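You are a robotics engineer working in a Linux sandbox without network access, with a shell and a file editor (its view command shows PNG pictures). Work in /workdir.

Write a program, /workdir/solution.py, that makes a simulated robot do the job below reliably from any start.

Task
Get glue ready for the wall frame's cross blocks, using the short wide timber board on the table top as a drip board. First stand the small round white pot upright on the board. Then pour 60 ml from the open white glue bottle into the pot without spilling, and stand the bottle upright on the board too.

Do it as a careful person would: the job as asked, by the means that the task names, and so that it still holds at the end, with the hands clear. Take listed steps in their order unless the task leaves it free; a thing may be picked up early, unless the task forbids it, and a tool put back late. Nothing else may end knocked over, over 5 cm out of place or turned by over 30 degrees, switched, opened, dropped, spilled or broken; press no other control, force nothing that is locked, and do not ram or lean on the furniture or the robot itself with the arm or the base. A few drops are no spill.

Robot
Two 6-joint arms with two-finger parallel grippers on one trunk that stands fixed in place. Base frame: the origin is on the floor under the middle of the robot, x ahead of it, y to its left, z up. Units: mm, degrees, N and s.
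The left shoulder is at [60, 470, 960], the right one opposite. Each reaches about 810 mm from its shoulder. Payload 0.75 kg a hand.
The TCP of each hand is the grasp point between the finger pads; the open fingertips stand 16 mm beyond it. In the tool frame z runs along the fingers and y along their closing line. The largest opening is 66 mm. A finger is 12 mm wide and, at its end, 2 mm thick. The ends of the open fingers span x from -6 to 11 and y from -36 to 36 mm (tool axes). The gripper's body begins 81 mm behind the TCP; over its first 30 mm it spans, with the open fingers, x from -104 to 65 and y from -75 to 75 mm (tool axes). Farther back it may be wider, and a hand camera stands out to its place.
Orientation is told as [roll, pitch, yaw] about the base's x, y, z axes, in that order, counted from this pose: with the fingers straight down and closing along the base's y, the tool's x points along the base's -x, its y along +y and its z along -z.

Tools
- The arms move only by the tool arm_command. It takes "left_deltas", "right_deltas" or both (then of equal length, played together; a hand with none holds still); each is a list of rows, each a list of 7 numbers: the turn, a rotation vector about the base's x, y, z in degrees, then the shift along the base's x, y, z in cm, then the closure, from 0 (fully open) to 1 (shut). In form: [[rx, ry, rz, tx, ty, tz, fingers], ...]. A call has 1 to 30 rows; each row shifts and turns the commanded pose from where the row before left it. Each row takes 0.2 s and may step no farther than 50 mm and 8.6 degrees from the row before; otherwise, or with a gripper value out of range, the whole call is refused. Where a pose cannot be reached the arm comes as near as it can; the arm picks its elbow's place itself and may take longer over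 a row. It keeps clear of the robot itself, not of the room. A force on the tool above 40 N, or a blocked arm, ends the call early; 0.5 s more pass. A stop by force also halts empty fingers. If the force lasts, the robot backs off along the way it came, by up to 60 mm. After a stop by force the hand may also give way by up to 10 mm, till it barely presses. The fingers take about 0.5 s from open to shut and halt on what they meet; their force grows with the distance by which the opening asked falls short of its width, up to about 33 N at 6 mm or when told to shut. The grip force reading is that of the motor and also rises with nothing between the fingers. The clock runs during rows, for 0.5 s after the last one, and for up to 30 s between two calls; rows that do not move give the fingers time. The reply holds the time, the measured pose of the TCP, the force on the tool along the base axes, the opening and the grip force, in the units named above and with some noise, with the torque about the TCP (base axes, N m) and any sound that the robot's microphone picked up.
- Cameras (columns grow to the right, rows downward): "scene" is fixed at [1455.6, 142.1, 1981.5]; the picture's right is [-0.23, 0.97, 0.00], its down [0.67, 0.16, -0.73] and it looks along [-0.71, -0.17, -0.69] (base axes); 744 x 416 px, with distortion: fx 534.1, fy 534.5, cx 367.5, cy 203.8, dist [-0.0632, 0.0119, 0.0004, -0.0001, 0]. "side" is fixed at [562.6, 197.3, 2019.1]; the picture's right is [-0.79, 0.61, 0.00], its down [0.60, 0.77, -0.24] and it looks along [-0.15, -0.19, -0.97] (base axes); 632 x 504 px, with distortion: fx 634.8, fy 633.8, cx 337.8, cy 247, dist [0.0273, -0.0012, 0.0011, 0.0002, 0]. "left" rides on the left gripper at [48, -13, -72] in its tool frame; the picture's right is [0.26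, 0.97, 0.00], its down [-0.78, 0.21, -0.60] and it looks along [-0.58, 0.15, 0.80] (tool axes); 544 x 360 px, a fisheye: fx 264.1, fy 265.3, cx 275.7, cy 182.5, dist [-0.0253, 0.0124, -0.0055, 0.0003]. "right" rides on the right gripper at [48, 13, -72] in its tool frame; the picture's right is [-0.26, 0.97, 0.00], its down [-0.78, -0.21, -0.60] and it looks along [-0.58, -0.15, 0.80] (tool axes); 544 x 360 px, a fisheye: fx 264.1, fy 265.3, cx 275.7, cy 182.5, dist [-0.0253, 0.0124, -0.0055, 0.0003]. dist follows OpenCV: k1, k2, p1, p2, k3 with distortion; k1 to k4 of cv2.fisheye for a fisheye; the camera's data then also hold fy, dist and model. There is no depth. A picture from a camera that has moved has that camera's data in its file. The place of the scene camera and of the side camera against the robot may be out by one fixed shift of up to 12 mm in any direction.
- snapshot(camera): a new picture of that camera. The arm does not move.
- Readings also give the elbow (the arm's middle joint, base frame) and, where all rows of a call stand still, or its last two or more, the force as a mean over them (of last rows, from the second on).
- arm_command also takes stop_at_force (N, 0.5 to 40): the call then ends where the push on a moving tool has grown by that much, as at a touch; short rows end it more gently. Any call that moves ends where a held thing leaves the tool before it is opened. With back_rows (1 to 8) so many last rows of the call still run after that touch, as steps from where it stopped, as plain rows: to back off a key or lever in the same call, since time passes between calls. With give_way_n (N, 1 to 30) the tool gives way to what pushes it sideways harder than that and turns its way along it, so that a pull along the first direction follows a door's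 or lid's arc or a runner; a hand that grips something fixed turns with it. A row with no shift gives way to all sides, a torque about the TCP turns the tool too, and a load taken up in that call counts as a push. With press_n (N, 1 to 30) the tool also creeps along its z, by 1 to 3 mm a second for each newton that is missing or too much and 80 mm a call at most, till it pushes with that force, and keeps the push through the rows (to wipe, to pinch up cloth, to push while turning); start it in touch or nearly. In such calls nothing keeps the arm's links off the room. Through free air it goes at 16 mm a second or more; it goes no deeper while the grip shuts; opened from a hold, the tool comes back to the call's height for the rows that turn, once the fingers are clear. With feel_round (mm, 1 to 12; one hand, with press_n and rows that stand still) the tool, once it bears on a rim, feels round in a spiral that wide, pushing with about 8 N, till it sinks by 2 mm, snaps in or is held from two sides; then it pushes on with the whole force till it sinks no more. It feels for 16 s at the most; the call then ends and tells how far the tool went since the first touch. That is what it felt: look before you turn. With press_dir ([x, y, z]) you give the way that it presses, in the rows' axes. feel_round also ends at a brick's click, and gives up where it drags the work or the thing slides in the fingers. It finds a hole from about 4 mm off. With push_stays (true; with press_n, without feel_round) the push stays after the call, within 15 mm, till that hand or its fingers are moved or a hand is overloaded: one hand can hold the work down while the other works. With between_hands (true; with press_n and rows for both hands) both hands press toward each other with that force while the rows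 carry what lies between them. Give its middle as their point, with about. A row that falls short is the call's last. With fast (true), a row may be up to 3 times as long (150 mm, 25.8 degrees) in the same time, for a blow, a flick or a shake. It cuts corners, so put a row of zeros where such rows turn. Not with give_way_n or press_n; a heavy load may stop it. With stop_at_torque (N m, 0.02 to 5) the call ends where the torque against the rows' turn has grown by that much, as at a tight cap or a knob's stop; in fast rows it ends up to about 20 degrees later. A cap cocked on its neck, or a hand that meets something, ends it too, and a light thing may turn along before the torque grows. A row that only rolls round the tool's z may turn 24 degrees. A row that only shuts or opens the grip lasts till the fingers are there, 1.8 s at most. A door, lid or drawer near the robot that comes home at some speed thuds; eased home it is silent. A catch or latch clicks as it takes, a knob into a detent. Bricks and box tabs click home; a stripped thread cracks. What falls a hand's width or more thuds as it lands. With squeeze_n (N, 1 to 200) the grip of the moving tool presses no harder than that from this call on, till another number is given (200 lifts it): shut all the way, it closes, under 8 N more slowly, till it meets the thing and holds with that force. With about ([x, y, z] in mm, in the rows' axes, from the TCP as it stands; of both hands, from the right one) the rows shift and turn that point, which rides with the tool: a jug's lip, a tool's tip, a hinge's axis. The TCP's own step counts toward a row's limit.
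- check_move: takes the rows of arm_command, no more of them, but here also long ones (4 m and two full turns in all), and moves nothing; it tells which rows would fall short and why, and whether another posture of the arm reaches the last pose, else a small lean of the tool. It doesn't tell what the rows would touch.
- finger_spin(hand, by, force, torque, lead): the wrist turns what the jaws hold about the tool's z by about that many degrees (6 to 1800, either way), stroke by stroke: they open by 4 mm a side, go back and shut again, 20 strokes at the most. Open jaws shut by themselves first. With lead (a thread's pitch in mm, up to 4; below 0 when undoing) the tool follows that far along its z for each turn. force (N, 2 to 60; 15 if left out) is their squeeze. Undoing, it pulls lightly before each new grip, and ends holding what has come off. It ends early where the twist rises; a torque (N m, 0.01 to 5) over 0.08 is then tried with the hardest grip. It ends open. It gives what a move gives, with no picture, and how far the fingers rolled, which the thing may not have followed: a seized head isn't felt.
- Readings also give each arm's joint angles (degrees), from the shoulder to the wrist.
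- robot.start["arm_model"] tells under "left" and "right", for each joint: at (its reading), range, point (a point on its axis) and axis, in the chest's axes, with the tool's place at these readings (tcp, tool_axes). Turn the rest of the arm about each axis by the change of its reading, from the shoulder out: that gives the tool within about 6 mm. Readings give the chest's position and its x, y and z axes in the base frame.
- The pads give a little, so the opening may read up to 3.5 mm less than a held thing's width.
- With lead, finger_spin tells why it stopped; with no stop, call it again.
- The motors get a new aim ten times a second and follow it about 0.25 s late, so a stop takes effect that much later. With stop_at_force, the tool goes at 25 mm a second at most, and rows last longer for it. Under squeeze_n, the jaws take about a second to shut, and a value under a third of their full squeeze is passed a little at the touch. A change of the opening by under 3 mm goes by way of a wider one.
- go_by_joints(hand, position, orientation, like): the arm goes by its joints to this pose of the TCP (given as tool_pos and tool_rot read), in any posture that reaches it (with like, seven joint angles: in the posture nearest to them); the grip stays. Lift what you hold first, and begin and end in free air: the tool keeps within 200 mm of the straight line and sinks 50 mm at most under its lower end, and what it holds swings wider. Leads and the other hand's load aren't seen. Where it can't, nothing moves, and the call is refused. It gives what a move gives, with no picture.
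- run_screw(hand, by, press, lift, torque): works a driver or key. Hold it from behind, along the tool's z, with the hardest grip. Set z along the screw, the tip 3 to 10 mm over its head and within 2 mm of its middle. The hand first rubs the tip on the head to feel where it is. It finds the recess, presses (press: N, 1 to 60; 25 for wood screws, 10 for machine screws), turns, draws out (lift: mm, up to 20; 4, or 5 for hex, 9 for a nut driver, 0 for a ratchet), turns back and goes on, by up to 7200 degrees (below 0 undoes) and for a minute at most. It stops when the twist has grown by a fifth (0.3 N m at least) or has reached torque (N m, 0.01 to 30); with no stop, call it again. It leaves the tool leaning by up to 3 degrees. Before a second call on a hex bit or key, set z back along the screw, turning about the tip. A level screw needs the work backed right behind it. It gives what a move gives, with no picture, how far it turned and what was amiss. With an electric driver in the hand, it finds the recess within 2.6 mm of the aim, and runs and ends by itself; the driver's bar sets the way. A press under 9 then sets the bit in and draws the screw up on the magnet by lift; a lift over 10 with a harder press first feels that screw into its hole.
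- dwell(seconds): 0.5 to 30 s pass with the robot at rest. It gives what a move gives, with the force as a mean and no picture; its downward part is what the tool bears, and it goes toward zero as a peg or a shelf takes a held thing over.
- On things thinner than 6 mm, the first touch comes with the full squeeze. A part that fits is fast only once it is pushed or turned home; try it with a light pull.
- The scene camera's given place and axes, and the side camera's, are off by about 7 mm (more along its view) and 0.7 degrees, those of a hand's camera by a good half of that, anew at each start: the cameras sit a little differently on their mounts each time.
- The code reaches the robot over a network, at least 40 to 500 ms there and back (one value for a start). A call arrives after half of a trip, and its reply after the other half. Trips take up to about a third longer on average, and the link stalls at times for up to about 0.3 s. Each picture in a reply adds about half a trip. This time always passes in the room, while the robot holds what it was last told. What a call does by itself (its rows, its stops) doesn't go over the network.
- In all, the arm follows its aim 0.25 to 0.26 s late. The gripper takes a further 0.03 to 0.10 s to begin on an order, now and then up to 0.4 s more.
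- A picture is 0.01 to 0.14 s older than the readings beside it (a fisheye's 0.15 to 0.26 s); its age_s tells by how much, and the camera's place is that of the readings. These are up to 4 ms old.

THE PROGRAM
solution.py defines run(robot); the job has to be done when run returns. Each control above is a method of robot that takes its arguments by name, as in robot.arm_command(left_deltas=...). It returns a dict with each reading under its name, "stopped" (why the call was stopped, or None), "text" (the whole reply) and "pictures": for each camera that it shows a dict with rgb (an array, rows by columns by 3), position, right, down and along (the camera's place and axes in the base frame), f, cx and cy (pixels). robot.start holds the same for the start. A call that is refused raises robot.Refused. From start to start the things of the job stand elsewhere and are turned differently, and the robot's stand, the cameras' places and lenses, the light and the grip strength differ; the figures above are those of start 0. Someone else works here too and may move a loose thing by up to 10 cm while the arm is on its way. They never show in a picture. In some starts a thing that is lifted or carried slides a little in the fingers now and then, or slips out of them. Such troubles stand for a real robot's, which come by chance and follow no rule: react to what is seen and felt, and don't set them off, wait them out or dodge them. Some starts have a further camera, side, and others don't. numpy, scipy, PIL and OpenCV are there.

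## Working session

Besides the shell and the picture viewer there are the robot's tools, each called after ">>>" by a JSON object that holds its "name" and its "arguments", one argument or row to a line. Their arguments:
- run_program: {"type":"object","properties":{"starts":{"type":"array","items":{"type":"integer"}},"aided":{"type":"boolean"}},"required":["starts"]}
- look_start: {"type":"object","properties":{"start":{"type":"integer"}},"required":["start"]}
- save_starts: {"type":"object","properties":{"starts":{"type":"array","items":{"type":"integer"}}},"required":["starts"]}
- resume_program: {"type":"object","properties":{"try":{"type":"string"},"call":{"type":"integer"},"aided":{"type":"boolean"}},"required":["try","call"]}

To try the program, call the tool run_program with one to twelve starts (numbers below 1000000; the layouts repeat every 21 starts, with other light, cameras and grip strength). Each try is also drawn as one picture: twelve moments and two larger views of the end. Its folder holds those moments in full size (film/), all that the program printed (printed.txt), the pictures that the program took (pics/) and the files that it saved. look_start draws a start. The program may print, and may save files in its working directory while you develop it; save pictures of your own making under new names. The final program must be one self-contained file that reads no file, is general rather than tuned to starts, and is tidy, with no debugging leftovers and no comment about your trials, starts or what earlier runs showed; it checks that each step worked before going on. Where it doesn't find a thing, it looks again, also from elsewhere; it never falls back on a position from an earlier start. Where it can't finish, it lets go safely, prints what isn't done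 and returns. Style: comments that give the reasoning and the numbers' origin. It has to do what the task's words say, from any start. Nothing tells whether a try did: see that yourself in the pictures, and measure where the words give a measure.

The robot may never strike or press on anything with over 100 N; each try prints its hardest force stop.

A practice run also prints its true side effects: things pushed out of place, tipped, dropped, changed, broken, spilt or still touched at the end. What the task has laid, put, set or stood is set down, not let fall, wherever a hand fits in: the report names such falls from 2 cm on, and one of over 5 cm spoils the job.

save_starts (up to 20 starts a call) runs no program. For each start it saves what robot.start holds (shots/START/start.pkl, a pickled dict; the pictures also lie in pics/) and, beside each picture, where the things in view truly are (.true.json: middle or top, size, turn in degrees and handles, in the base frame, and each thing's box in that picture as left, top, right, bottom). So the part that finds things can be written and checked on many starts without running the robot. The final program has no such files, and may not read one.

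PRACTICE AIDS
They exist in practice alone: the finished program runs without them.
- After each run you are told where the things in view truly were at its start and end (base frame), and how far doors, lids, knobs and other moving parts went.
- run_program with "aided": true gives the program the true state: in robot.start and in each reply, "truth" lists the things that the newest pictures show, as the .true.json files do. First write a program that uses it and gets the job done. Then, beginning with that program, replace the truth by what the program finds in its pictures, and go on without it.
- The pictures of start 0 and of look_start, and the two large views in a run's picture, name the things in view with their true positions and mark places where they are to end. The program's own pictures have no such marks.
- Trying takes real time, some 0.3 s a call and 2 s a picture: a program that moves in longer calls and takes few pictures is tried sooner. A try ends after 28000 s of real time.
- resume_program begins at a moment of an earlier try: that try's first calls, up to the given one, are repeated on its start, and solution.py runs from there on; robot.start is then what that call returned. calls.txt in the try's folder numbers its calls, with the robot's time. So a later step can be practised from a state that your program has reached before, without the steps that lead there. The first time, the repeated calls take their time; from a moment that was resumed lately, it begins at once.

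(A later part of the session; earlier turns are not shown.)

```bash
cd /workdir/dev; cat src/a_head.py src/d_plan.py
```

```text
"""Stand the pot on the drip board, pour 60 ml of glue into it, stand the bottle beside it.

The fixed cameras tell roughly where things are; the hand cameras then fit each thing's outline from close by.
The right hand carries the pot by its rim and afterwards holds its camera over it, while the left hand tips the
bottle in small steps until the glue's edge on the pot's wall shows 60 ml.

Lengths are in mm, angles in degrees. A pose is a pair (point, rotation matrix) in the base frame.
"""
import itertools
import math
from collections import namedtuple

import cv2
import numpy as np
from scipy.spatial.transform import Rotation

UP = np.array([0.0, 0.0, 1.0])
FLAT = np.array([1.0, 1.0, 0.0])
BENCH_Z = 900.0
DOSE_ML = 60.0

# Sizes of the things, measured in close pictures of them.
BOARD_SIZE = np.array([270.0, 140.0, 38.0])
POT_HEIGHT, POT_RIM, POT_FOOT, POT_WALL = 45.0, 42.0, 36.2, 1.4
POT_FLOOR, POT_FLOOR_RADIUS = 2.0, 33.4     # inside
BOTTLE_HALF = np.array([32.0, 22.5])        # half axes of the oval body
NECK_HALF = np.array([14.3, 10.3])          # half axes of the oval neck
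SHOULDER_Z, NECK_Z, MOUTH_Z = 118.0, 148.0, 168.0
COLLAR_RADIUS, COLLAR_Z = 15.5, 151.0       # the round dark collar under the thread
# The two edges that bound the last 36 mm of an open finger as its hand's camera sees it, in the tool's frame.
FINGER_OUTLINE = np.array([[14.6, 54.0, -20.0], [8.8, 34.0, 16.0], [-1.2, 33.0, 16.0], [-12.7, 36.0, -20.0]])


class Trouble(Exception):
    """A step did not work; it may be tried again."""


# ---------------------------------------------------------------- geometry

def norm(v):
    return np.linalg.norm(v, axis=-1)


def unit(v):
    return v / norm(v)[..., None]


def turn(rotvec):
    """Rotation matrix of a rotation vector, or a stack of them."""
    rotvec = np.asarray(rotvec, float)
    return Rotation.from_rotvec(rotvec.reshape(-1, 3), degrees=True).as_matrix().reshape(rotvec.shape + (3,))


def turn_of(R):
    return Rotation.from_matrix(R).as_rotvec(degrees=True)


def turn_between(a, b):
    """Rotation vector of the least turn from one unit vector to another."""
    axis = np.cross(a, b)
    return np.degrees(np.arctan2(norm(axis), a @ b)) * axis / (norm(axis) + 1e-9)


def about_z(angle):
    return turn(np.multiply.outer(angle, UP))


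def about_y(angle):
    return turn(np.multiply.outer(angle, [0.0, 1.0, 0.0]))


def bearing(v):
    return np.degrees(np.arctan2(v[..., 1], v[..., 0]))


def heading(azimuth):
    return about_z(azimuth)[..., 0]


def wrap(angle, period=360.0):
    return (angle + period / 2) % period - period / 2


def lean(axis):
    """Angle of a unit vector from the vertical."""
    return np.degrees(np.arccos(np.clip(axis[..., 2], -1.0, 1.0)))


def tool_axes(azimuth, down, roll=0.0):
    """Fingers toward azimuth and so many degrees under level; at roll 0 they close level, camera underneath."""
    return about_z(azimuth) @ about_y(np.add(down, 90.0)) @ about_z(roll)


def azimuth_of(R):
    """The way that a tool faces, from its closing line: that also holds with the fingers straight down."""
    return bearing(R[:, 1]) - 90


def over(value, limit, scale):
    """Cost that is nil up to a limit and reaches 1 at limit + scale; a negative scale makes it a lower limit."""
    return np.maximum((value - limit) / scale, 0.0) ** 2


def grid(*axes):
    """Every combination of the given values, as one flat array per axis."""
    return [a.ravel().astype(float) for a in np.meshgrid(*axes, indexing="ij")]


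# ---------------------------------------------------------------- planning

# The gripper's body as given, and the wrist behind it, as points in the tool's frame.
HAND = np.vstack([np.stack(grid(np.linspace(-104, 65, 7), np.linspace(-75, 75, 7), (-81, -111)), -1),
                  oval(45.0, -160.0, 8), oval(45.0, -200.0, 8)])
BODY_GRIP_Z = 90.0      # well under the bottle's shoulder, yet so high that the hand's body clears bench and board
PINCH_REACH = 755.0     # from the shoulder to the middle of the farthest pot that the flattest pinch gets with ease
HOVER = 28.0            # things are carried this far over the board: heights are read up to 20 mm off
# Wrist postures. The bottle's arm keeps its wrist hinged sideways, which leaves the last joint room to pour.
HINGED_DOWN, HINGED_SIDEWAYS = 0.0, 70.0


def crowding(p, R, places):
    """Cost of the hand's body coming within 20 mm of the bench or of the boxes round the things at places."""
    points = p[..., None, :] + HAND @ np.swapaxes(R, -1, -2)
    gap = points[..., 2] - BENCH_Z
    for thing, foot, axes in places:
        gap = np.minimum(gap, np.max(np.abs((points - foot) @ axes) - thing.solid.max(0), -1))
    return over(gap.min(-1), 20, -6)


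def board_margin(board, points):
    """How far inside the board's edges the points lie."""
    foot, axes = board
    return np.min(BOARD_SIZE[:2] / 2 - np.abs((points - foot) @ axes)[..., :2], -1)


def board_spots(board, radius):
    """Places on the board for a foot of that radius, and what it costs to be near an edge there."""
    foot, axes = board
    spots = foot + np.stack(grid(np.arange(-105, 106, 7.5), np.arange(-30, 31, 7.5), [BOARD_SIZE[2]]), -1) @ axes.T
    spare = board_margin(board, spots) - radius
    keep = spare >= 9       # things are set down to within about that much
    return spots[keep], over(spare[keep], 33, -12) + over(spare[keep], 15, -4)


def nearness(distance):
    """Cost of the bottle standing so far from the pot. They would touch at 65 to 74 mm, as the oval is turned."""
    return over(distance, 120, -22) + over(distance, 90, -4)


def choose_pot_spot(board, pot_arm, bottle_arm, places):
    """A place that both arms reach and that leaves room for the bottle.

    With level fingers an arm reaches 715 mm from its shoulder with ease and 772 mm at its far stretch. Pouring needs
    a reserve, since the tipped bottle's weight draws the hand short.
    """
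    def level_reach(points, reserve):
        distance = norm((points - bottle_arm.shoulder) * FLAT)
        return over(distance, 715, 25) + over(distance + reserve, 772, 4)

    spots, cost = board_spots(board, POT_FOOT)
    others, other_cost = board_spots(board, BOTTLE_HALF.mean())
    cost += over(norm((spots - pot_arm.shoulder) * FLAT), 680, 22) + level_reach(spots, 10)
    cost += sum(over(norm((spots - foot) * FLAT), 100, -6) for _, foot, _ in places)
    cost += np.min(other_cost + level_reach(others, 0) + nearness(norm(spots[:, None] - others)), 1)
    return spots[np.argmin(cost + norm(spots - board[0]) / 1000)]


def upright_axes(held, azimuth, slant=0.0):
    """The tool's axes that face azimuth and hold a thing upright, however it sits in the fingers; raised by slant."""
    R = tool_axes(0.0, 0.0)
    R = turn(turn_between(R @ held.axes[:, 2], UP)) @ R
    return about_z(azimuth) @ about_y(-slant) @ about_z(-azimuth_of(R)) @ R


def plan_landing(arm, held, spots, spot_cost, places):
    """Cost, place of the foot and tool's axes for standing a held thing on the best of spots.

    To reach far, the fingers are raised by a slant: the thing then lands on the edge of its foot and rights itself,
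    about a point halfway up to the grip. The bottle would topple from 28 degrees, the squat pot from 60.
    """
    swivel, easy_turn, easy_slant = (HINGED_DOWN, 0, 10.0) if held.thing is POT else (HINGED_SIDEWAYS, 20, 3.5)
    if held is arm.held:        # going over to the wrist's other posture would swing the thing about
        swivel = arm.joints[3]
    plans = []
    for turned, slant in zip(*grid(np.arange(-36, 37, 6), np.arange(0, 2.6, 0.5) * easy_slant)):
        R = upright_axes(held, arm.radial(spots) + turned, slant)
        feet = spots + (held.foot @ held.axes[:, 2]) / 2 * (R @ held.axes[:, 2]) * FLAT
        p = feet - R @ held.foot
        cost = spot_cost + arm.strain(p + HOVER * UP, R, swivel)
        cost += ((turned - easy_turn) / 40)**2 + (slant / easy_slant)**2
        best = np.argsort(cost)[:12]        # the hand's room is costly to work out
        cost = cost[best] + crowding(p[best], R[best], places)
        plans.append((cost.min(), feet[best[cost.argmin()]], R[best[cost.argmin()]]))
    return min(plans, key=lambda plan: plan[0])


def plan_bottle_landing(arm, held, board, pot_foot, places, hovering_at=None):
    spots, cost = board_spots(board, BOTTLE_HALF.mean())
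    cost += nearness(norm((spots - pot_foot) * FLAT))
    if hovering_at is not None:     # among spots that are as good, stay
        cost += np.minimum(norm((spots - hovering_at) * FLAT), 20) / 40
    return plan_landing(arm, held, spots, cost, places)


def rim_grip(foot, azimuth, down, side):
    """The pose that pinches the pot's wall on its left (side 1) or right (-1), one finger inside and one outside."""
    # The fingers widen toward the hand, and the flatter they lie the sooner their lower edge meets the rim behind
    # the pinch. So they go in a little ahead of the pot's middle, and less deep when flat.
    z = POT_HEIGHT + np.interp(down, [30, 45, 55], [3, -2, -7])
    p = foot + UP * z + heading(azimuth + 90 * side) * (POT_RIM - 2.5) + heading(azimuth) * 6
    return p, turn(-7 * side * heading(azimuth)) @ tool_axes(azimuth, down)       # the wall flares by 7 degrees


def plan_pot_grip(arm, foot, spot, places):
    """Azimuth, pitch and side of a pinch that also suits standing the pot on spot. Steep is safe, flat reaches far."""
    turns, plans = np.arange(-40.0, 41, 5), []
    for down, side in itertools.product(range(30, 66, 5), (-1, 1)):
        p, R = rim_grip(foot, arm.radial(foot) + turns, down, side)
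        cost = arm.strain(p, R, HINGED_DOWN) + crowding(p, R, places) + (turns / 40)**2
        held = Held(POT, (foot - p[0]) @ R[0], R[0].T)
        cost += plan_landing(arm, held, spot[None], 0.0, places)[0] + over(down, 62, -15) + over(down, 55, -3.5)
        plans.append((cost.min(), arm.radial(foot) + turns[cost.argmin()], down, side))
    return min(plans)[1:]


def pour_pose(rim, held, azimuth, down, roll):
    """The tool's pose at a roll, for the bottle as it is held.

    Drips fall straight down and a full stream lands 20 mm ahead, so the mouth stays 10 mm short of the middle
    of the rim. It comes down as the bottle tips, at the rate that a pure roll gives, to 36 mm over the rim.
    """
    R = tool_axes(azimuth, down, roll)
    along = R @ held.axes[:, 2]
    foot_clear = MOUTH_Z * along[..., 2] + BOTTLE_HALF[1] * norm(along * FLAT) + 22 - POT_HEIGHT
    height = np.maximum(36 + 1.15 * np.maximum(93 - lean(along), 0), foot_clear)
    mouth = rim - 10 * unit(along * FLAT) + UP * height[..., None]
    return mouth - MOUTH_Z * along - R @ held.foot, R


def plan_pour(arm, held, pot_foot, places):
    """Cost, azimuth and pitch of the tool for pouring. The tool points left of the pot and tips to its right."""
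    grip_down = lean(upright_axes(held, 0.0)[:, 2]) - 90
    turns, down = grid(np.arange(10, 51, 5), np.arange(5, 31, 5))
    azimuth, cost = arm.radial(pot_foot) + turns, ((down - grip_down) / 15)**2 + ((turns - 28) / 20)**2
    for roll in (70.0, 100.0):
        p, R = pour_pose(pot_foot + UP * POT_HEIGHT, held, azimuth, down, roll)
        cost += (arm.strain(p, R, HINGED_SIDEWAYS) + crowding(p, R, places)) / 2
    return cost.min(), azimuth[cost.argmin()], down[cost.argmin()]


def plan_bottle_grip(arm, bottle, board, pot_foot, places):
    """Azimuth and pitch for gripping the bottle across its narrow way, with a view to pouring and standing it."""
    foot, axes = bottle
    end, skew = grid((0, 180), np.arange(-35, 36, 5))
    azimuth, plans = bearing(axes[:, 0]) + end + skew, []
    for down in (5.0, 10.0, 15.0, 20.0, 25.0):
        p, R = foot + UP * BODY_GRIP_Z, tool_axes(azimuth, down)
        # Skewed by 35 degrees the bottle is 52 mm wide, which still leaves 7 mm beside each finger.
        cost = (skew / 18)**2 + over(down, 20, -12) + over(down, 20, 8)
        for back in (0, 55, 110):
            pose = p - heading(azimuth) * back, R
            cost += (arm.strain(*pose, HINGED_SIDEWAYS) + crowding(*pose, places)) / 2
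        in_tool = tool_axes(0.0, down).T
        held = Held(BOTTLE, -BODY_GRIP_Z * in_tool[:, 2], in_tool)
        cost += plan_pour(arm, held, pot_foot, places)[0] + plan_bottle_landing(arm, held, board, pot_foot, places)[0]
        plans.append((cost.min(), azimuth[cost.argmin()], down))
    note("plan bottle", np.array(min(plans)))  # DEV
    return min(plans)[1:]


# How a hand's camera looks at a place: at a point so high over it, from out mm away and up mm higher, and so many
# degrees off the tool's direction. The picture spans 76 degrees from that direction; the fingertips show at 28.
Stance = namedtuple("Stance", "height out up off")
WIDE_LOOK = Stance(0, 200, 360, 22)         # through the clear field over the fingertips
CLOSE_LOOK = Stance(50, 165, 250, 31)       # the fingers pass well over the bottle
BOARD_LOOK = Stance(80, 280, 290, 33)       # takes in a bottle that hangs over the board
GLUE_LOOK = Stance(50, 145, 175, 38)        # takes in the pot's far wall and the bottle's mouth over it


def plan_overlook(arm, place, stance):
    """A pose, rolled over so that the camera is on top, that shows a place midway between the fingers.

    The tool points inward of the place: that gives the wrist room for the half turn and leaves room for the other hand.
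    """
    turns, = grid(np.arange(5, 46, 5))
    down = np.degrees(np.arctan2(stance.up, stance.out)) - stance.off
    R = tool_axes(arm.radial(place) + arm.inward * turns, down, 180.0)
    camera = [48.0, 13.0 * arm.inward, -72.0] + arm.mount       # the fingers pass about 90 mm from it
    sight = unit(about_y(-stance.off)[:, 2] - [0, camera[1] / 90, 0]) * math.hypot(stance.out, stance.up)
    p = place + UP * stance.height - R @ (camera + sight)
    best = np.argmin(arm.strain(p, R, 60.0 * arm.inward) + ((turns - 18) / 15)**2)
    return p[best], R[best], 60.0 * arm.inward
```

```bash
cd /workdir/dev; cat src/e_job.py
```

```text
# ---------------------------------------------------------------- the job

# Search merit and fit quality: true finds score about 0.3 to 0.5 in both, look-alikes 0.2 at most.
GOOD_MERIT, GOOD_FIT, SURE_FIT = 0.14, 0.22, 0.37
TURNED_OVER = 1.7       # spread of a search after the wrist has turned over, which can reverse the hand's errors
BOARD_Z = BENCH_Z + BOARD_SIZE[2]
ML_PER_DEGREE = 13.0    # near level, the glue's surface in the bottle is 150 by 64 mm and swings about the lip
ENOUGH_ML = DOSE_ML - 4         # tipping the bottle anew would add more than twice what is missing
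SAFE_ROLL = 62.0        # even a nearly full bottle would not run before about 68 degrees


class Job:
    def __init__(self, robot):
        self.robot = robot
        self.right, self.left = Arm(robot, "right"), Arm(robot, "left")
        self.cameras = [camera for camera in ("scene", "side") if camera in robot.start["pictures"]]
        self.at = {}            # the poses of the standing things, by name
        self.refuted = {}       # the places where a close look has just found nothing, by name
        self.origin = {}        # for each arm: its joints and its error as it had lifted its thing, and by how much
        self.volume = 0.0
        self.undone = ["the pot is not on the board", "the glue is not poured", "the bottle is not on the board"]

    def places(self, *things):
        return [(thing, *self.at[thing.name]) for thing in things if thing.name in self.at]

    def on_board(self, thing):
        return thing.name in self.at and self.at[thing.name][0][2] == BOARD_Z

    def support(self, thing, foot):
        """The height at which a thing stands whose foot is seen there. Near the board's edge, that seen decides."""
        if thing is BOARD or board_margin(self.at["board"], foot) + (foot[2] - (BENCH_Z + BOARD_Z) / 2) / 2 < 0:
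            return BENCH_Z
        return BOARD_Z

    # Looking.

    def sightings(self, view, thing, centre, span, last):
        """Good finds of a thing round centre or on the board, as (merit, Fit). Those near its last pose count more."""
        areas = [(centre * FLAT + UP * BENCH_Z, span)]
        if thing is not BOARD and norm((self.at["board"][0] - centre) * FLAT) < max(span) + BOARD_SIZE[0] / 2:
            areas.append((self.at["board"][0] * FLAT + UP * BOARD_Z, (144, 144)))
        others = [foot for other, foot, _ in self.places(POT, BOTTLE) if thing is not other and thing is not BOARD]
        found = []
        for middle, half in areas:
            guesses = [last] if last and last[0][2] == middle[2] else []
            for merit, f in search(view, thing, middle, half, guesses):
                if guesses and norm((f.foot - last[0]) * FLAT) < 40:     # there, a good contour is proof enough
                    merit = max(1.5 * merit, f.quality * GOOD_MERIT / GOOD_FIT)
                free = all(norm((f.foot - other) * FLAT) > 55 for other in others)
                if merit > GOOD_MERIT and free and self.support(thing, f.foot) == middle[2]:
                    found.append((merit, f))
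        return found

    def locate(self, views, thing, last):
        """Find a thing anywhere in reach: in the fixed cameras' views, or else with the free hands' cameras."""
        centre = np.array([580.0, 0.0, BENCH_Z])        # of that part of the bench which the arms reach
        found = [entry for view in views for entry in self.sightings(view, thing, centre, (288, 624), last)]
        if thing.name in self.refuted:
            place = self.refuted.pop(thing.name)
            found = [entry for entry in found if norm((entry[1].foot - place) * FLAT) > 40]
        for arm, y in ((self.right, -150), (self.left, 150), (self.right, -400), (self.left, 400)):
            if not found and not arm.held:
                arm.travel(*plan_overlook(arm, centre + [0, y, 0], WIDE_LOOK), within=30)
                found = self.sightings(arm.view(), thing, centre + [0, y, 0], (240, 240), last)
                arm.park()
        if not found:
            raise Trouble(f"the {thing.name} is nowhere to be seen")
        best = max(found, key=lambda entry: entry[0])[1]
        foot = np.mean([f.foot for _, f in found if norm(f.foot - best.foot) < 25], 0)
        self.at[thing.name] = foot * FLAT + UP * self.support(thing, best.foot), best.axes
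        note("located", thing.name, self.at[thing.name][0] - true(thing)[0], [round(float(m), 2) for m, _ in found])  # DEV

    def survey(self):
        """Find everything that is not in a hand, afresh."""
        views = [View(self.robot.snapshot(camera=camera)["pictures"][camera]) for camera in self.cameras]
        before, self.at = self.at, {}
        for thing, in_hand in ((BOARD, None), (POT, self.right.held), (BOTTLE, self.left.held)):
            if not in_hand:
                self.locate(views, thing, before.get(thing.name))

    def level(self, view, thing, f, z):
        """Take in the fit of a standing thing in a hand's view.

        Such a thing is upright and at a known height, so its tilt and height in the view are the hand's errors. So are
        the first 25 mm of its shift, unless the hand has been levelled already; the rest is a move of the thing.
        """
        arm = view.arm
        shift = (self.at[thing.name][0] - f.foot) * FLAT
        shift *= 0 if arm.levelled else 25 / max(norm(shift), 25)
        self.at[thing.name] = (f.foot + shift) * FLAT + z * UP, f.axes
        arm.correct(self.at[thing.name][0] - f.foot)
        arm.tilt, arm.levelled = arm.tilt @ f.tilt, True
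        view.place_camera()
        if thing is BOARD and self.on_board(POT):
            # Seen broadside, the board can tell its distance 40 mm wrong. The round pot on it sets bounds to that;
            # blur makes it look up to 3 % too large, which is 13 mm too near.
            pot = track(view, POT, *self.at["pot"], (15, 15, 15, 1, 1, 1))
            ray = unit(self.at["board"][0] - view.eye)
            nearer = (BOARD_Z - pot.foot[2]) / ray[2]
            note("ranged", nearer, pot.quality)  # DEV
            if pot.quality > GOOD_FIT and abs(nearer) < 65:
                arm.correct((nearer - np.clip(nearer, -3, 13)) * ray)
                view.place_camera()

    def inspect(self, arm, thing, stance):
        """Look down on a thing with a hand's camera, following it if it has been moved. Gives the levelled view."""
        tilt, aimed = np.eye(3), False
        for _ in range(4):
            foot, axes = self.at[thing.name]
            p, R, swivel = plan_overlook(arm, foot, stance)
            arm.travel(p, tilt @ R, swivel, within=6 if aimed else 16)
            view = arm.view()
            found = self.sightings(view, thing, foot, (144, 144), (foot, axes))
            if not found:
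                self.refuted[thing.name] = foot
                break
            f = max(found, key=lambda entry: entry[0])[1]
            judge("inspect %s" % [round(float(m), 2) for m, _ in found], thing, view, f)  # DEV
            z = self.support(thing, f.foot)
            if norm(f.foot - foot) > 70:
                self.at[thing.name] = f.foot * FLAT + z * UP, f.axes
                continue
            self.level(view, thing, f, z)
            if thing is BOARD:      # from a hand that is far off, the fit can settle short of the board's faint ends
                self.level(view, thing, track(view, thing, *self.at["board"], standing_slack(view)), z)
            # A hand that is far off its stance may hide a part of the thing behind a finger, which spoils the fit.
            miss = (self.at[thing.name][0] - arm.p) @ arm.tilt.T @ arm.R - (foot - p) @ R
            note("aim", miss)  # DEV
            if aimed or norm(miss) < 0.08 * math.hypot(stance.out, stance.up):
                return view
            tilt, aimed = arm.tilt, True
        raise Trouble(f"the {thing.name} cannot be made out from close by")

    def update(self, view, thing, spread=1.0):
        """Follow up a standing thing in a hand's view, and level the view by it."""
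        arm, (foot, axes) = view.arm, self.at[thing.name]
        slack = (15, 15, 1.5, 0.4, 0.4, 6) if arm.levelled else (15, 15, 10, 4, 4, 6)
        for passes_left in (2, 1, 0):
            f = track(view, thing, foot, axes, slack, spread=spread)
            judge("update", thing, view, f)  # DEV
            if arm.levelled or f.quality > 1.5 * GOOD_FIT or not passes_left:
                break
            arm.tilt = arm.tilt @ f.tilt        # a tilt of over 6 degrees is only found by stages
            view.place_camera()
        if f.quality < GOOD_FIT:
            raise Trouble(f"the {thing.name} is not where it was")
        self.level(view, thing, f, foot[2])

    def update_on_board(self, view, thing):
        """Correct and give the pose of a thing that stands on the board, from a view that is levelled by the board."""
        f = track(view, thing, *self.at[thing.name], (15, 15, 8, 2, 2, 8))
        judge("on board", thing, view, f)  # DEV
        if f.quality < GOOD_FIT:
            raise Trouble(f"the {thing.name} is not where it was")
        ray = shown(view, f)[0] - view.eye      # where the line of sight to its foot meets the board
        self.at[thing.name] = (view.eye + ray * (BOARD_Z - view.eye[2]) / ray[2]) * FLAT + BOARD_Z * UP, f.axes
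        return self.at[thing.name]

    def confirm(self, arm, thing):
        """A last look before the fingers go round a thing. Only a part of it shows, but that tells if it is gone."""
        view = arm.view()
        f = track(view, thing, *self.at[thing.name], (15, 15, 5, 4, 4, 6))
        judge("confirm", thing, view, f)  # DEV
        if f.quality < 0.7 * GOOD_FIT or norm((f.foot - self.at[thing.name][0]) * FLAT) > 14:
            raise Trouble(f"the {thing.name} is not where it was")

    @staticmethod
    def update_held(view, arm):
        """Correct the pose of a held thing from the other hand's levelled view. Gives the fit's quality, or 0."""
        held, pivot = arm.held, arm.p
        foot, axes = arm.carried()
        thing, f = TIPPED_BOTTLE if held.thing is BOTTLE and lean(axes[:, 2]) > 45 else held.thing, None
        # A held thing can swing about the fingers' closing line, and the wrist's roll is read some degrees off.
        # So if it is not found well at once, it is sought turned in these ways too.
        swings = [(15, 0), (-15, 0), (30, 0), (-30, 0)] if thing is POT else [(7, 0), (-7, 0), (0, 6), (0, -6)]
        for swing in [(0, 0), *swings]:
            swung = turn(arm.R[:, 1:] @ swing)
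            start = pivot + swung @ (foot - pivot)
            tried = track(view, thing, start, swung @ axes, (12, 12, 10, 5, 5, 8), pivot)
            if not f or tried.quality > f.quality + 0.03:
                f, shift, in_tool = tried, tried.tilt @ (tried.foot - start), arm.R.T @ tried.tilt @ swung
            if f.quality > SURE_FIT:
                break
        judge("held %d,%d" % swing, held.thing, view, f, pivot)  # DEV
        if f.quality < GOOD_FIT:
            return 0.0
        arm.held = Held(held.thing, in_tool @ arm.R @ held.foot, arm.R.T @ f.tilt @ f.axes)
        # From this far, blur makes the small white pot look about 2 % too large, and so too near.
        arm.correct(shift + (0.02 * (f.foot - view.eye) if held.thing is POT else 0))
        return f.quality

    def stands_on_board(self, thing, view=None):
        """Whether a thing stands upright with its whole foot on the board, in a view that is levelled by the board."""
        if not self.on_board(thing):
            return False
        foot, axes = self.update_on_board(view or self.inspect(self.right, BOARD, BOARD_LOOK), thing)
        spare = board_margin(self.at["board"], foot + thing.solid[thing.solid[:, 2] == 0] @ axes.T).min()
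        note("STANDS", thing.name, "spare", spare, "true margin", board_margin((true(BOARD)[0], about_z(true(BOARD)[1])), true(thing)[0]))  # DEV
        return spare > -3       # the fits are good to about that much

    # Taking up and setting down.

    def take_up(self, arm, thing, foot, axes):
        """Shut on a thing that has this pose in the tool's frame, and lift it to the carrying height."""
        arm.grip(thing, foot, axes)
        rise = BOARD_Z + HOVER - self.at.pop(thing.name)[0][2]
        self.origin[arm] = arm.joints, arm.error, 0.0
        arm.rise(rise)
        self.origin[arm] = arm.joints, arm.error, rise

    def carry_back(self, arm):
        """Bring the held thing over the place where it came from, which is known to be clear."""
        joints, error, _ = self.origin[arm]
        arm.correct(error - arm.error)      # a false correction since then must not outlast the attempt
        p, R = arm.pose_at(joints)
        if norm((p - arm.p) * FLAT) > 20:
            arm.move(p + max(arm.slid, 0) * UP, R, joints[3], speed=60)

    def put_back(self, arm):
        self.carry_back(arm)
        arm.touch_down(self.origin[arm][2], sure=0)
        self.let_go(arm)

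    def let_go(self, arm):
        """Open, and leave the way that the fingers came: up from the pot's rim, back from the bottle."""
        if arm is self.right:
            arm.open_to(14)     # a leaning pot slides gently down between the fingers
            arm.open_to(36)     # wider, and the inner finger would meet the wall as the pot narrows
            arm.rise(45)
        else:
            arm.open_to(FULL_OPENING)
            arm.shift(-75 * heading(azimuth_of(arm.R)) + 10 * UP, speed=60, within=15)
        arm.closure = 0.0

    def set_down(self, arm, watcher, plan):
        """Stand the held thing on the board; plan() gives the landing as things stand at the moment.

        The other hand's camera sees thing and board together, so that neither arm's error matters.
        """
        thing, seen = arm.held.thing, [False]
        for _ in range(5):
            _, spot, R = plan()
            note("set_down", spot + HOVER * UP - arm.carried()[0], "lean", lean(arm.carried()[1][:, 2]), true(thing)[2], "slant", lean(R @ arm.held.axes[:, 2]), "error", arm.error, "margin", board_margin(self.at["board"], spot), "stretch", norm(arm.wrist(spot + HOVER * UP - R @ arm.held.foot, R)))  # DEV
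            way = spot - arm.carried()[0]
            if seen[-1] and norm(way * FLAT) < 6 and lean(arm.R @ R[2]) < 5:
                break
            # It does not sink on a long way: if its height is misjudged, it would shove the board along.
            height = max(-way[2], HOVER) if norm(way * FLAT) > 40 else HOVER
            arm.carry(spot + height * UP, R, speed=80, within=4)
            if thing is BOTTLE:
                arm.follow_slide()
            view = watcher.view()
            self.update(view, BOARD)
            seen.append(self.update_held(view, arm))
        if not any(seen):
            raise Trouble(f"the {thing.name} cannot be seen over the board")
        foot, axes = arm.carried()
        gap = (foot + thing.solid @ axes.T)[:, 2].min() - BOARD_Z
        arm.touch_down(gap, sure=gap - 14)
        self.at[thing.name] = foot * FLAT + BOARD_Z * UP, about_z(bearing(axes[:, 0]))
        self.let_go(arm)
        view = watcher.view()
        self.update(view, BOARD)
        if not self.stands_on_board(thing, view):
            raise Trouble(f"the {thing.name} stands over the board's edge")

    # The pot.

    def pot_spot(self):
        return choose_pot_spot(self.at["board"], self.right, self.left, self.places(BOTTLE))

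    def pick_pot(self):
        arm = self.right
        self.inspect(arm, POT, CLOSE_LOOK)
        foot = self.at["pot"][0]
        foot = foot - max(norm((foot - arm.shoulder) * FLAT) - PINCH_REACH, 0) * heading(arm.radial(foot))
        azimuth, down, side = plan_pot_grip(arm, foot, self.pot_spot(), self.places(BOARD, BOTTLE))
        note("plan pot", down, side, azimuth)  # DEV
        # From here the camera, which sits under the tool, sees the whole pot between the fingers.
        arm.travel(foot - 70 * heading(azimuth) + 85 * UP, tool_axes(azimuth, np.clip(down, 45, 60)), HINGED_DOWN)
        self.update(arm.view(), POT, TURNED_OVER)
        foot, tilt = self.at["pot"][0], arm.tilt
        p, R = rim_grip(foot, azimuth, down, side)
        R = tilt @ R
        short = norm(p - arm.drawn_in(p, R, LAST_STRETCH))
        note("short", short, arm.error, norm((true(POT)[0] - arm.shoulder + arm.error) * FLAT))  # DEV
        arm.closure = 0.0 if short else 1 - 44 / FULL_OPENING
        arm.move(arm.drawn_in(p + 40 * UP, R, LAST_STRETCH), R, HINGED_DOWN, within=5)
        self.confirm(arm, POT)
        if short:
            self.draw_pot_nearer(p, R, short)
            raise Trouble("the pot stood too far off to be lifted")
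        arm.move(p, R, speed=50, within=4)
        self.take_up(arm, POT, (foot - arm.p) @ tilt.T @ arm.R, arm.R.T @ tilt)

    def draw_pot_nearer(self, p, R, short):
        """Pinch the wall as near to a pose as the arm reaches. That is too unsure for a lift, but slides the pot."""
        arm = self.right
        if short > 44:      # the fingers would dip in by less than the 4 mm that their height is known to
            raise Trouble("the pot is out of reach")
        # The inner finger's lower edge rises by 1 in 2.6 toward the hand. It just clears the near rim at 20 mm short.
        arm.move(arm.drawn_in(p, R, LAST_STRETCH) + max(short - 20, 0) / 2.6 * UP, R, speed=50, within=4)
        arm.open_to(0)
        note("drawing", arm.width, arm.p, true(POT))  # DEV
        arm.shift(-35 * heading(arm.radial(p)), speed=50)
        self.let_go(arm)

    def stand_pot(self):
        if self.left.held:      # its camera is needed
            self.put_back(self.left)
            self.left.park()
            self.survey()
        self.inspect(self.left, BOARD, BOARD_LOOK)
        if not self.right.held:
            self.pick_pot()

        def plan():
            return plan_landing(self.right, self.right.held, self.pot_spot()[None], 0.0, self.places(BOARD, BOTTLE))

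        self.set_down(self.right, self.left, plan)

    # The bottle.

    def pick_bottle(self):
        arm = self.left
        self.inspect(arm, BOTTLE, CLOSE_LOOK)
        azimuth, down = plan_bottle_grip(arm, self.at["bottle"], self.at["board"], self.at["pot"][0],
                                         self.places(BOARD, POT))
        R = tool_axes(azimuth, down)
        arm.travel(self.at["bottle"][0] + BODY_GRIP_Z * UP - 110 * heading(azimuth), R, HINGED_SIDEWAYS)
        # At 60 mm the fingertips are still short of the bottle. So short a move adds little error, and a wide search
        # could take the room's edges for the bottle's.
        for spread, back in ((TURNED_OVER, 60), (0.5, -4)):
            self.update(arm.view(), BOTTLE, spread)
            p = self.at["bottle"][0] + BODY_GRIP_Z * UP - back * heading(azimuth)
            arm.move(p, arm.tilt @ R, speed=50, within=4)
        # The fingers centre the bottle and turn its long axis their way.
        self.take_up(arm, BOTTLE, (self.at["bottle"][0] - arm.p) @ R * [1, 0, 1], R.T @ about_z(azimuth))
        arm.check_hold()

    def stand_bottle(self):
        arm = self.left
        if not arm.held:
            self.pick_bottle()
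        view = self.inspect(self.right, BOARD, BOARD_LOOK)
        self.update_on_board(view, POT)
        arm.follow_slide()
        if board_margin(self.at["board"], arm.carried()[0]) > -60:      # then it is in the picture
            self.update_held(view, arm)

        def plan():
            return plan_bottle_landing(arm, arm.held, self.at["board"], self.at["pot"][0], self.places(BOARD, POT),
                                       hovering_at=arm.carried()[0])

        self.set_down(arm, self.right, plan)

    # The glue.

    def watch_pot(self):
        """The right hand's levelled view of the pot; measures the glue in it."""
        view = self.right.view()
        self.update(view, POT)
        self.volume = glue_volume(view, self.at["pot"][0])
        return view

    def mouth_offset(self):
        """How far the bottle's mouth is from its place, which is 10 mm short of the pot's middle."""
        foot, axes = self.left.carried()
        return (foot + MOUTH_Z * axes[:, 2] + 10 * unit(axes[:, 2] * FLAT) - self.at["pot"][0]) * FLAT

    def pouring_aim(self):
        return plan_pour(self.left, self.left.held, self.at["pot"][0], self.places(BOARD, POT))[1:]

    def tip_until_it_runs(self):
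        """Tip the bottle step by step, keeping its mouth over the pot, until the glue in the pot grows."""
        arm, before, roll, doubts = self.left, self.volume, SAFE_ROLL, 0
        step = max(DOSE_ML - before, 12) / 2 / ML_PER_DEGREE    # near level, it lets out half of what is missing
        spare = 25          # the loaded arm sags by up to that much unseen
        least_lag = np.inf  # the least by which the bottle's tilt has been seen to trail the wrist's roll
        while True:
            if roll == SAFE_ROLL:
                aim = self.pouring_aim()
            p, R = pour_pose(self.at["pot"][0] + POT_HEIGHT * UP, arm.held, *aim, roll)
            arm.move(arm.drawn_in(p + spare * UP, R, LAST_STRETCH), R, speed=50, within=5)
            arm.check_hold()
            view = self.watch_pot()
            if self.volume > before + (2 if before else 0):
                note("runs at", roll, true(BOTTLE)[2], "ml", self.volume)  # DEV
                return
            quality, tilt = self.update_held(view, arm), lean(arm.carried()[1][:, 2])
            # The loaded wrist falls some 6 degrees more behind on the way. A weak fit that tells twice that is false.
            seen = quality > SURE_FIT or (quality > 0 and roll - tilt < least_lag + 12)
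            least_lag = min(least_lag, roll - tilt) if seen else least_lag
            note("roll", roll, "tilt", tilt, true(BOTTLE)[2], "mouth", self.mouth_offset(), "error", arm.error, "str", norm(arm.wrist(arm.p, arm.R)), "ml", self.volume)  # DEV
            # At the end of its reach the arm may not get nearer. Up to 21 mm off, the stream still clears the rim.
            if seen and norm(self.mouth_offset()) < 12 + 3 * doubts:
                roll, doubts = roll + (6.0 if roll - least_lag < 72 else step), 0
            else:
                doubts += 1
            spare = 0 if seen else spare
            if doubts > 3:
                arm.trusted = False     # the bottle may have shifted in the fingers
                raise Trouble("the bottle's mouth cannot be seen over the pot")
            if roll > 125:
                raise Trouble("no glue comes out of the bottle")

    def dose(self, last):
        """Pour in pulses, beginning with the bottle just running; last is what the pot held before it ran.

        Falling glue heaps up in the pot and hides 5 to 10 ml, so the bottle is tipped back for each measurement.
        A pulse of 2.5 s lets out three quarters of what stands over the lip; the rest is allowed for in the next one.
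        The wrist comes to rest up to 0.6 degrees off, which is 6 ml, so the last pulses are kept under a second.
        """
        arm = self.left
        depth = arm.tipping()
        for _ in range(25):
            arm.roll(depth - 9 - arm.tipping(), 5.0)
            self.robot.dwell(seconds=0.6)
            arm.check_hold()
            seen = self.update_held(self.watch_pot(), arm)
            missing, gained = DOSE_ML - self.volume, max(self.volume - last, 0)
            note("ML", self.volume, "depth", depth, "mouth", self.mouth_offset())  # DEV
            if missing < 1.5:       # half of what a short pulse gives
                return
            if seen and norm(self.mouth_offset()) > 15:
                arm.carry(arm.carried()[0] - self.mouth_offset(), arm.R, speed=40, within=4)
            depth += np.clip((missing - gained / 2) / ML_PER_DEGREE, -1.5, 2.3)     # deeper, the stream would jet
            last = self.volume
            arm.roll(depth - arm.tipping(), 2.0)
            note("pulse", arm.tipping(), true(BOTTLE)[2])  # DEV
            if missing > 15:
                self.robot.dwell(seconds=1.5)
        raise Trouble("no more glue comes out of the bottle")

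    def pour(self):
        arm = self.left
        if not arm.held:
            self.pick_bottle()
        before = self.volume = glue_volume(self.inspect(self.right, POT, GLUE_LOOK), self.at["pot"][0])
        if before > ENOUGH_ML:
            return
        arm.check_hold()
        azimuth = self.pouring_aim()[0]
        # The foot dips by 15 mm on the way between upright and tipped.
        beside = self.at["pot"][0] + 120 * heading(azimuth + 90) + (HOVER + 20) * UP, upright_axes(arm.held, azimuth)
        arm.carry(*beside, HINGED_SIDEWAYS)
        arm.check_hold()
        try:
            self.tip_until_it_runs()
            self.dose(before)
        finally:
            if arm.held:    # stop the glue first, and let the last drip fall into the pot
                arm.roll(min(SAFE_ROLL - arm.tipping(), 0), 6.0)
                arm.carry(*beside, speed=60, within=12)

    # The whole.

    def do_what_is_left(self):
        self.survey()
        if not self.stands_on_board(POT):
            self.stand_pot()
        self.undone = ["the glue is not poured", "the bottle is not on the board"]
        if self.volume <= ENOUGH_ML:
            self.pour()
        self.undone = ["the bottle is not on the board"]
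        if not self.stands_on_board(BOTTLE):
            self.stand_bottle()
        self.undone = ["the hands are not clear"]
        self.clear_hands()
        self.undone = ["pot and bottle could not both be seen on the board at the end"]
        self.survey()
        if not (self.on_board(POT) and self.on_board(BOTTLE)):
            raise Trouble("something has left the board")

    def clear_hands(self):
        """Take the hands out of the way: a loaded one back over where its load came from, an empty one home."""
        for arm in (self.left, self.right):
            if arm.held and arm.holds_badly():
                self.put_back(arm)
            if arm.held:
                self.carry_back(arm)
            else:
                if arm.closure > 0.9 or arm.p[2] < BENCH_Z + 140:
                    self.let_go(arm)
                arm.closure = 0.0
                arm.park()


def run(robot):
    job, troubles = Job(robot), []
    # Each attempt takes stock afresh and does what is left. A trouble that keeps coming back is not one of chance.
    while len(troubles) < 20 and not any(troubles.count(trouble) > 9 for trouble in troubles):
        try:
            if troubles:
                job.clear_hands()
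            job.do_what_is_left()
            print(f"Done: pot and bottle stand on the board, with {job.volume:.0f} ml of glue in the pot.")
            return
        except (Trouble, robot.Refused) as trouble:
            print(f"Trouble: {trouble}.")
            troubles.append(str(trouble))
            note("TROUBLE", str(trouble))  # DEV
    for arm in (job.left, job.right):
        try:
            if arm.held:
                job.put_back(arm)
            arm.park()
        except (Trouble, robot.Refused) as trouble:
            print(f"Trouble: {trouble}.")
    print("Not done:", "; ".join(job.undone) + ".")
```

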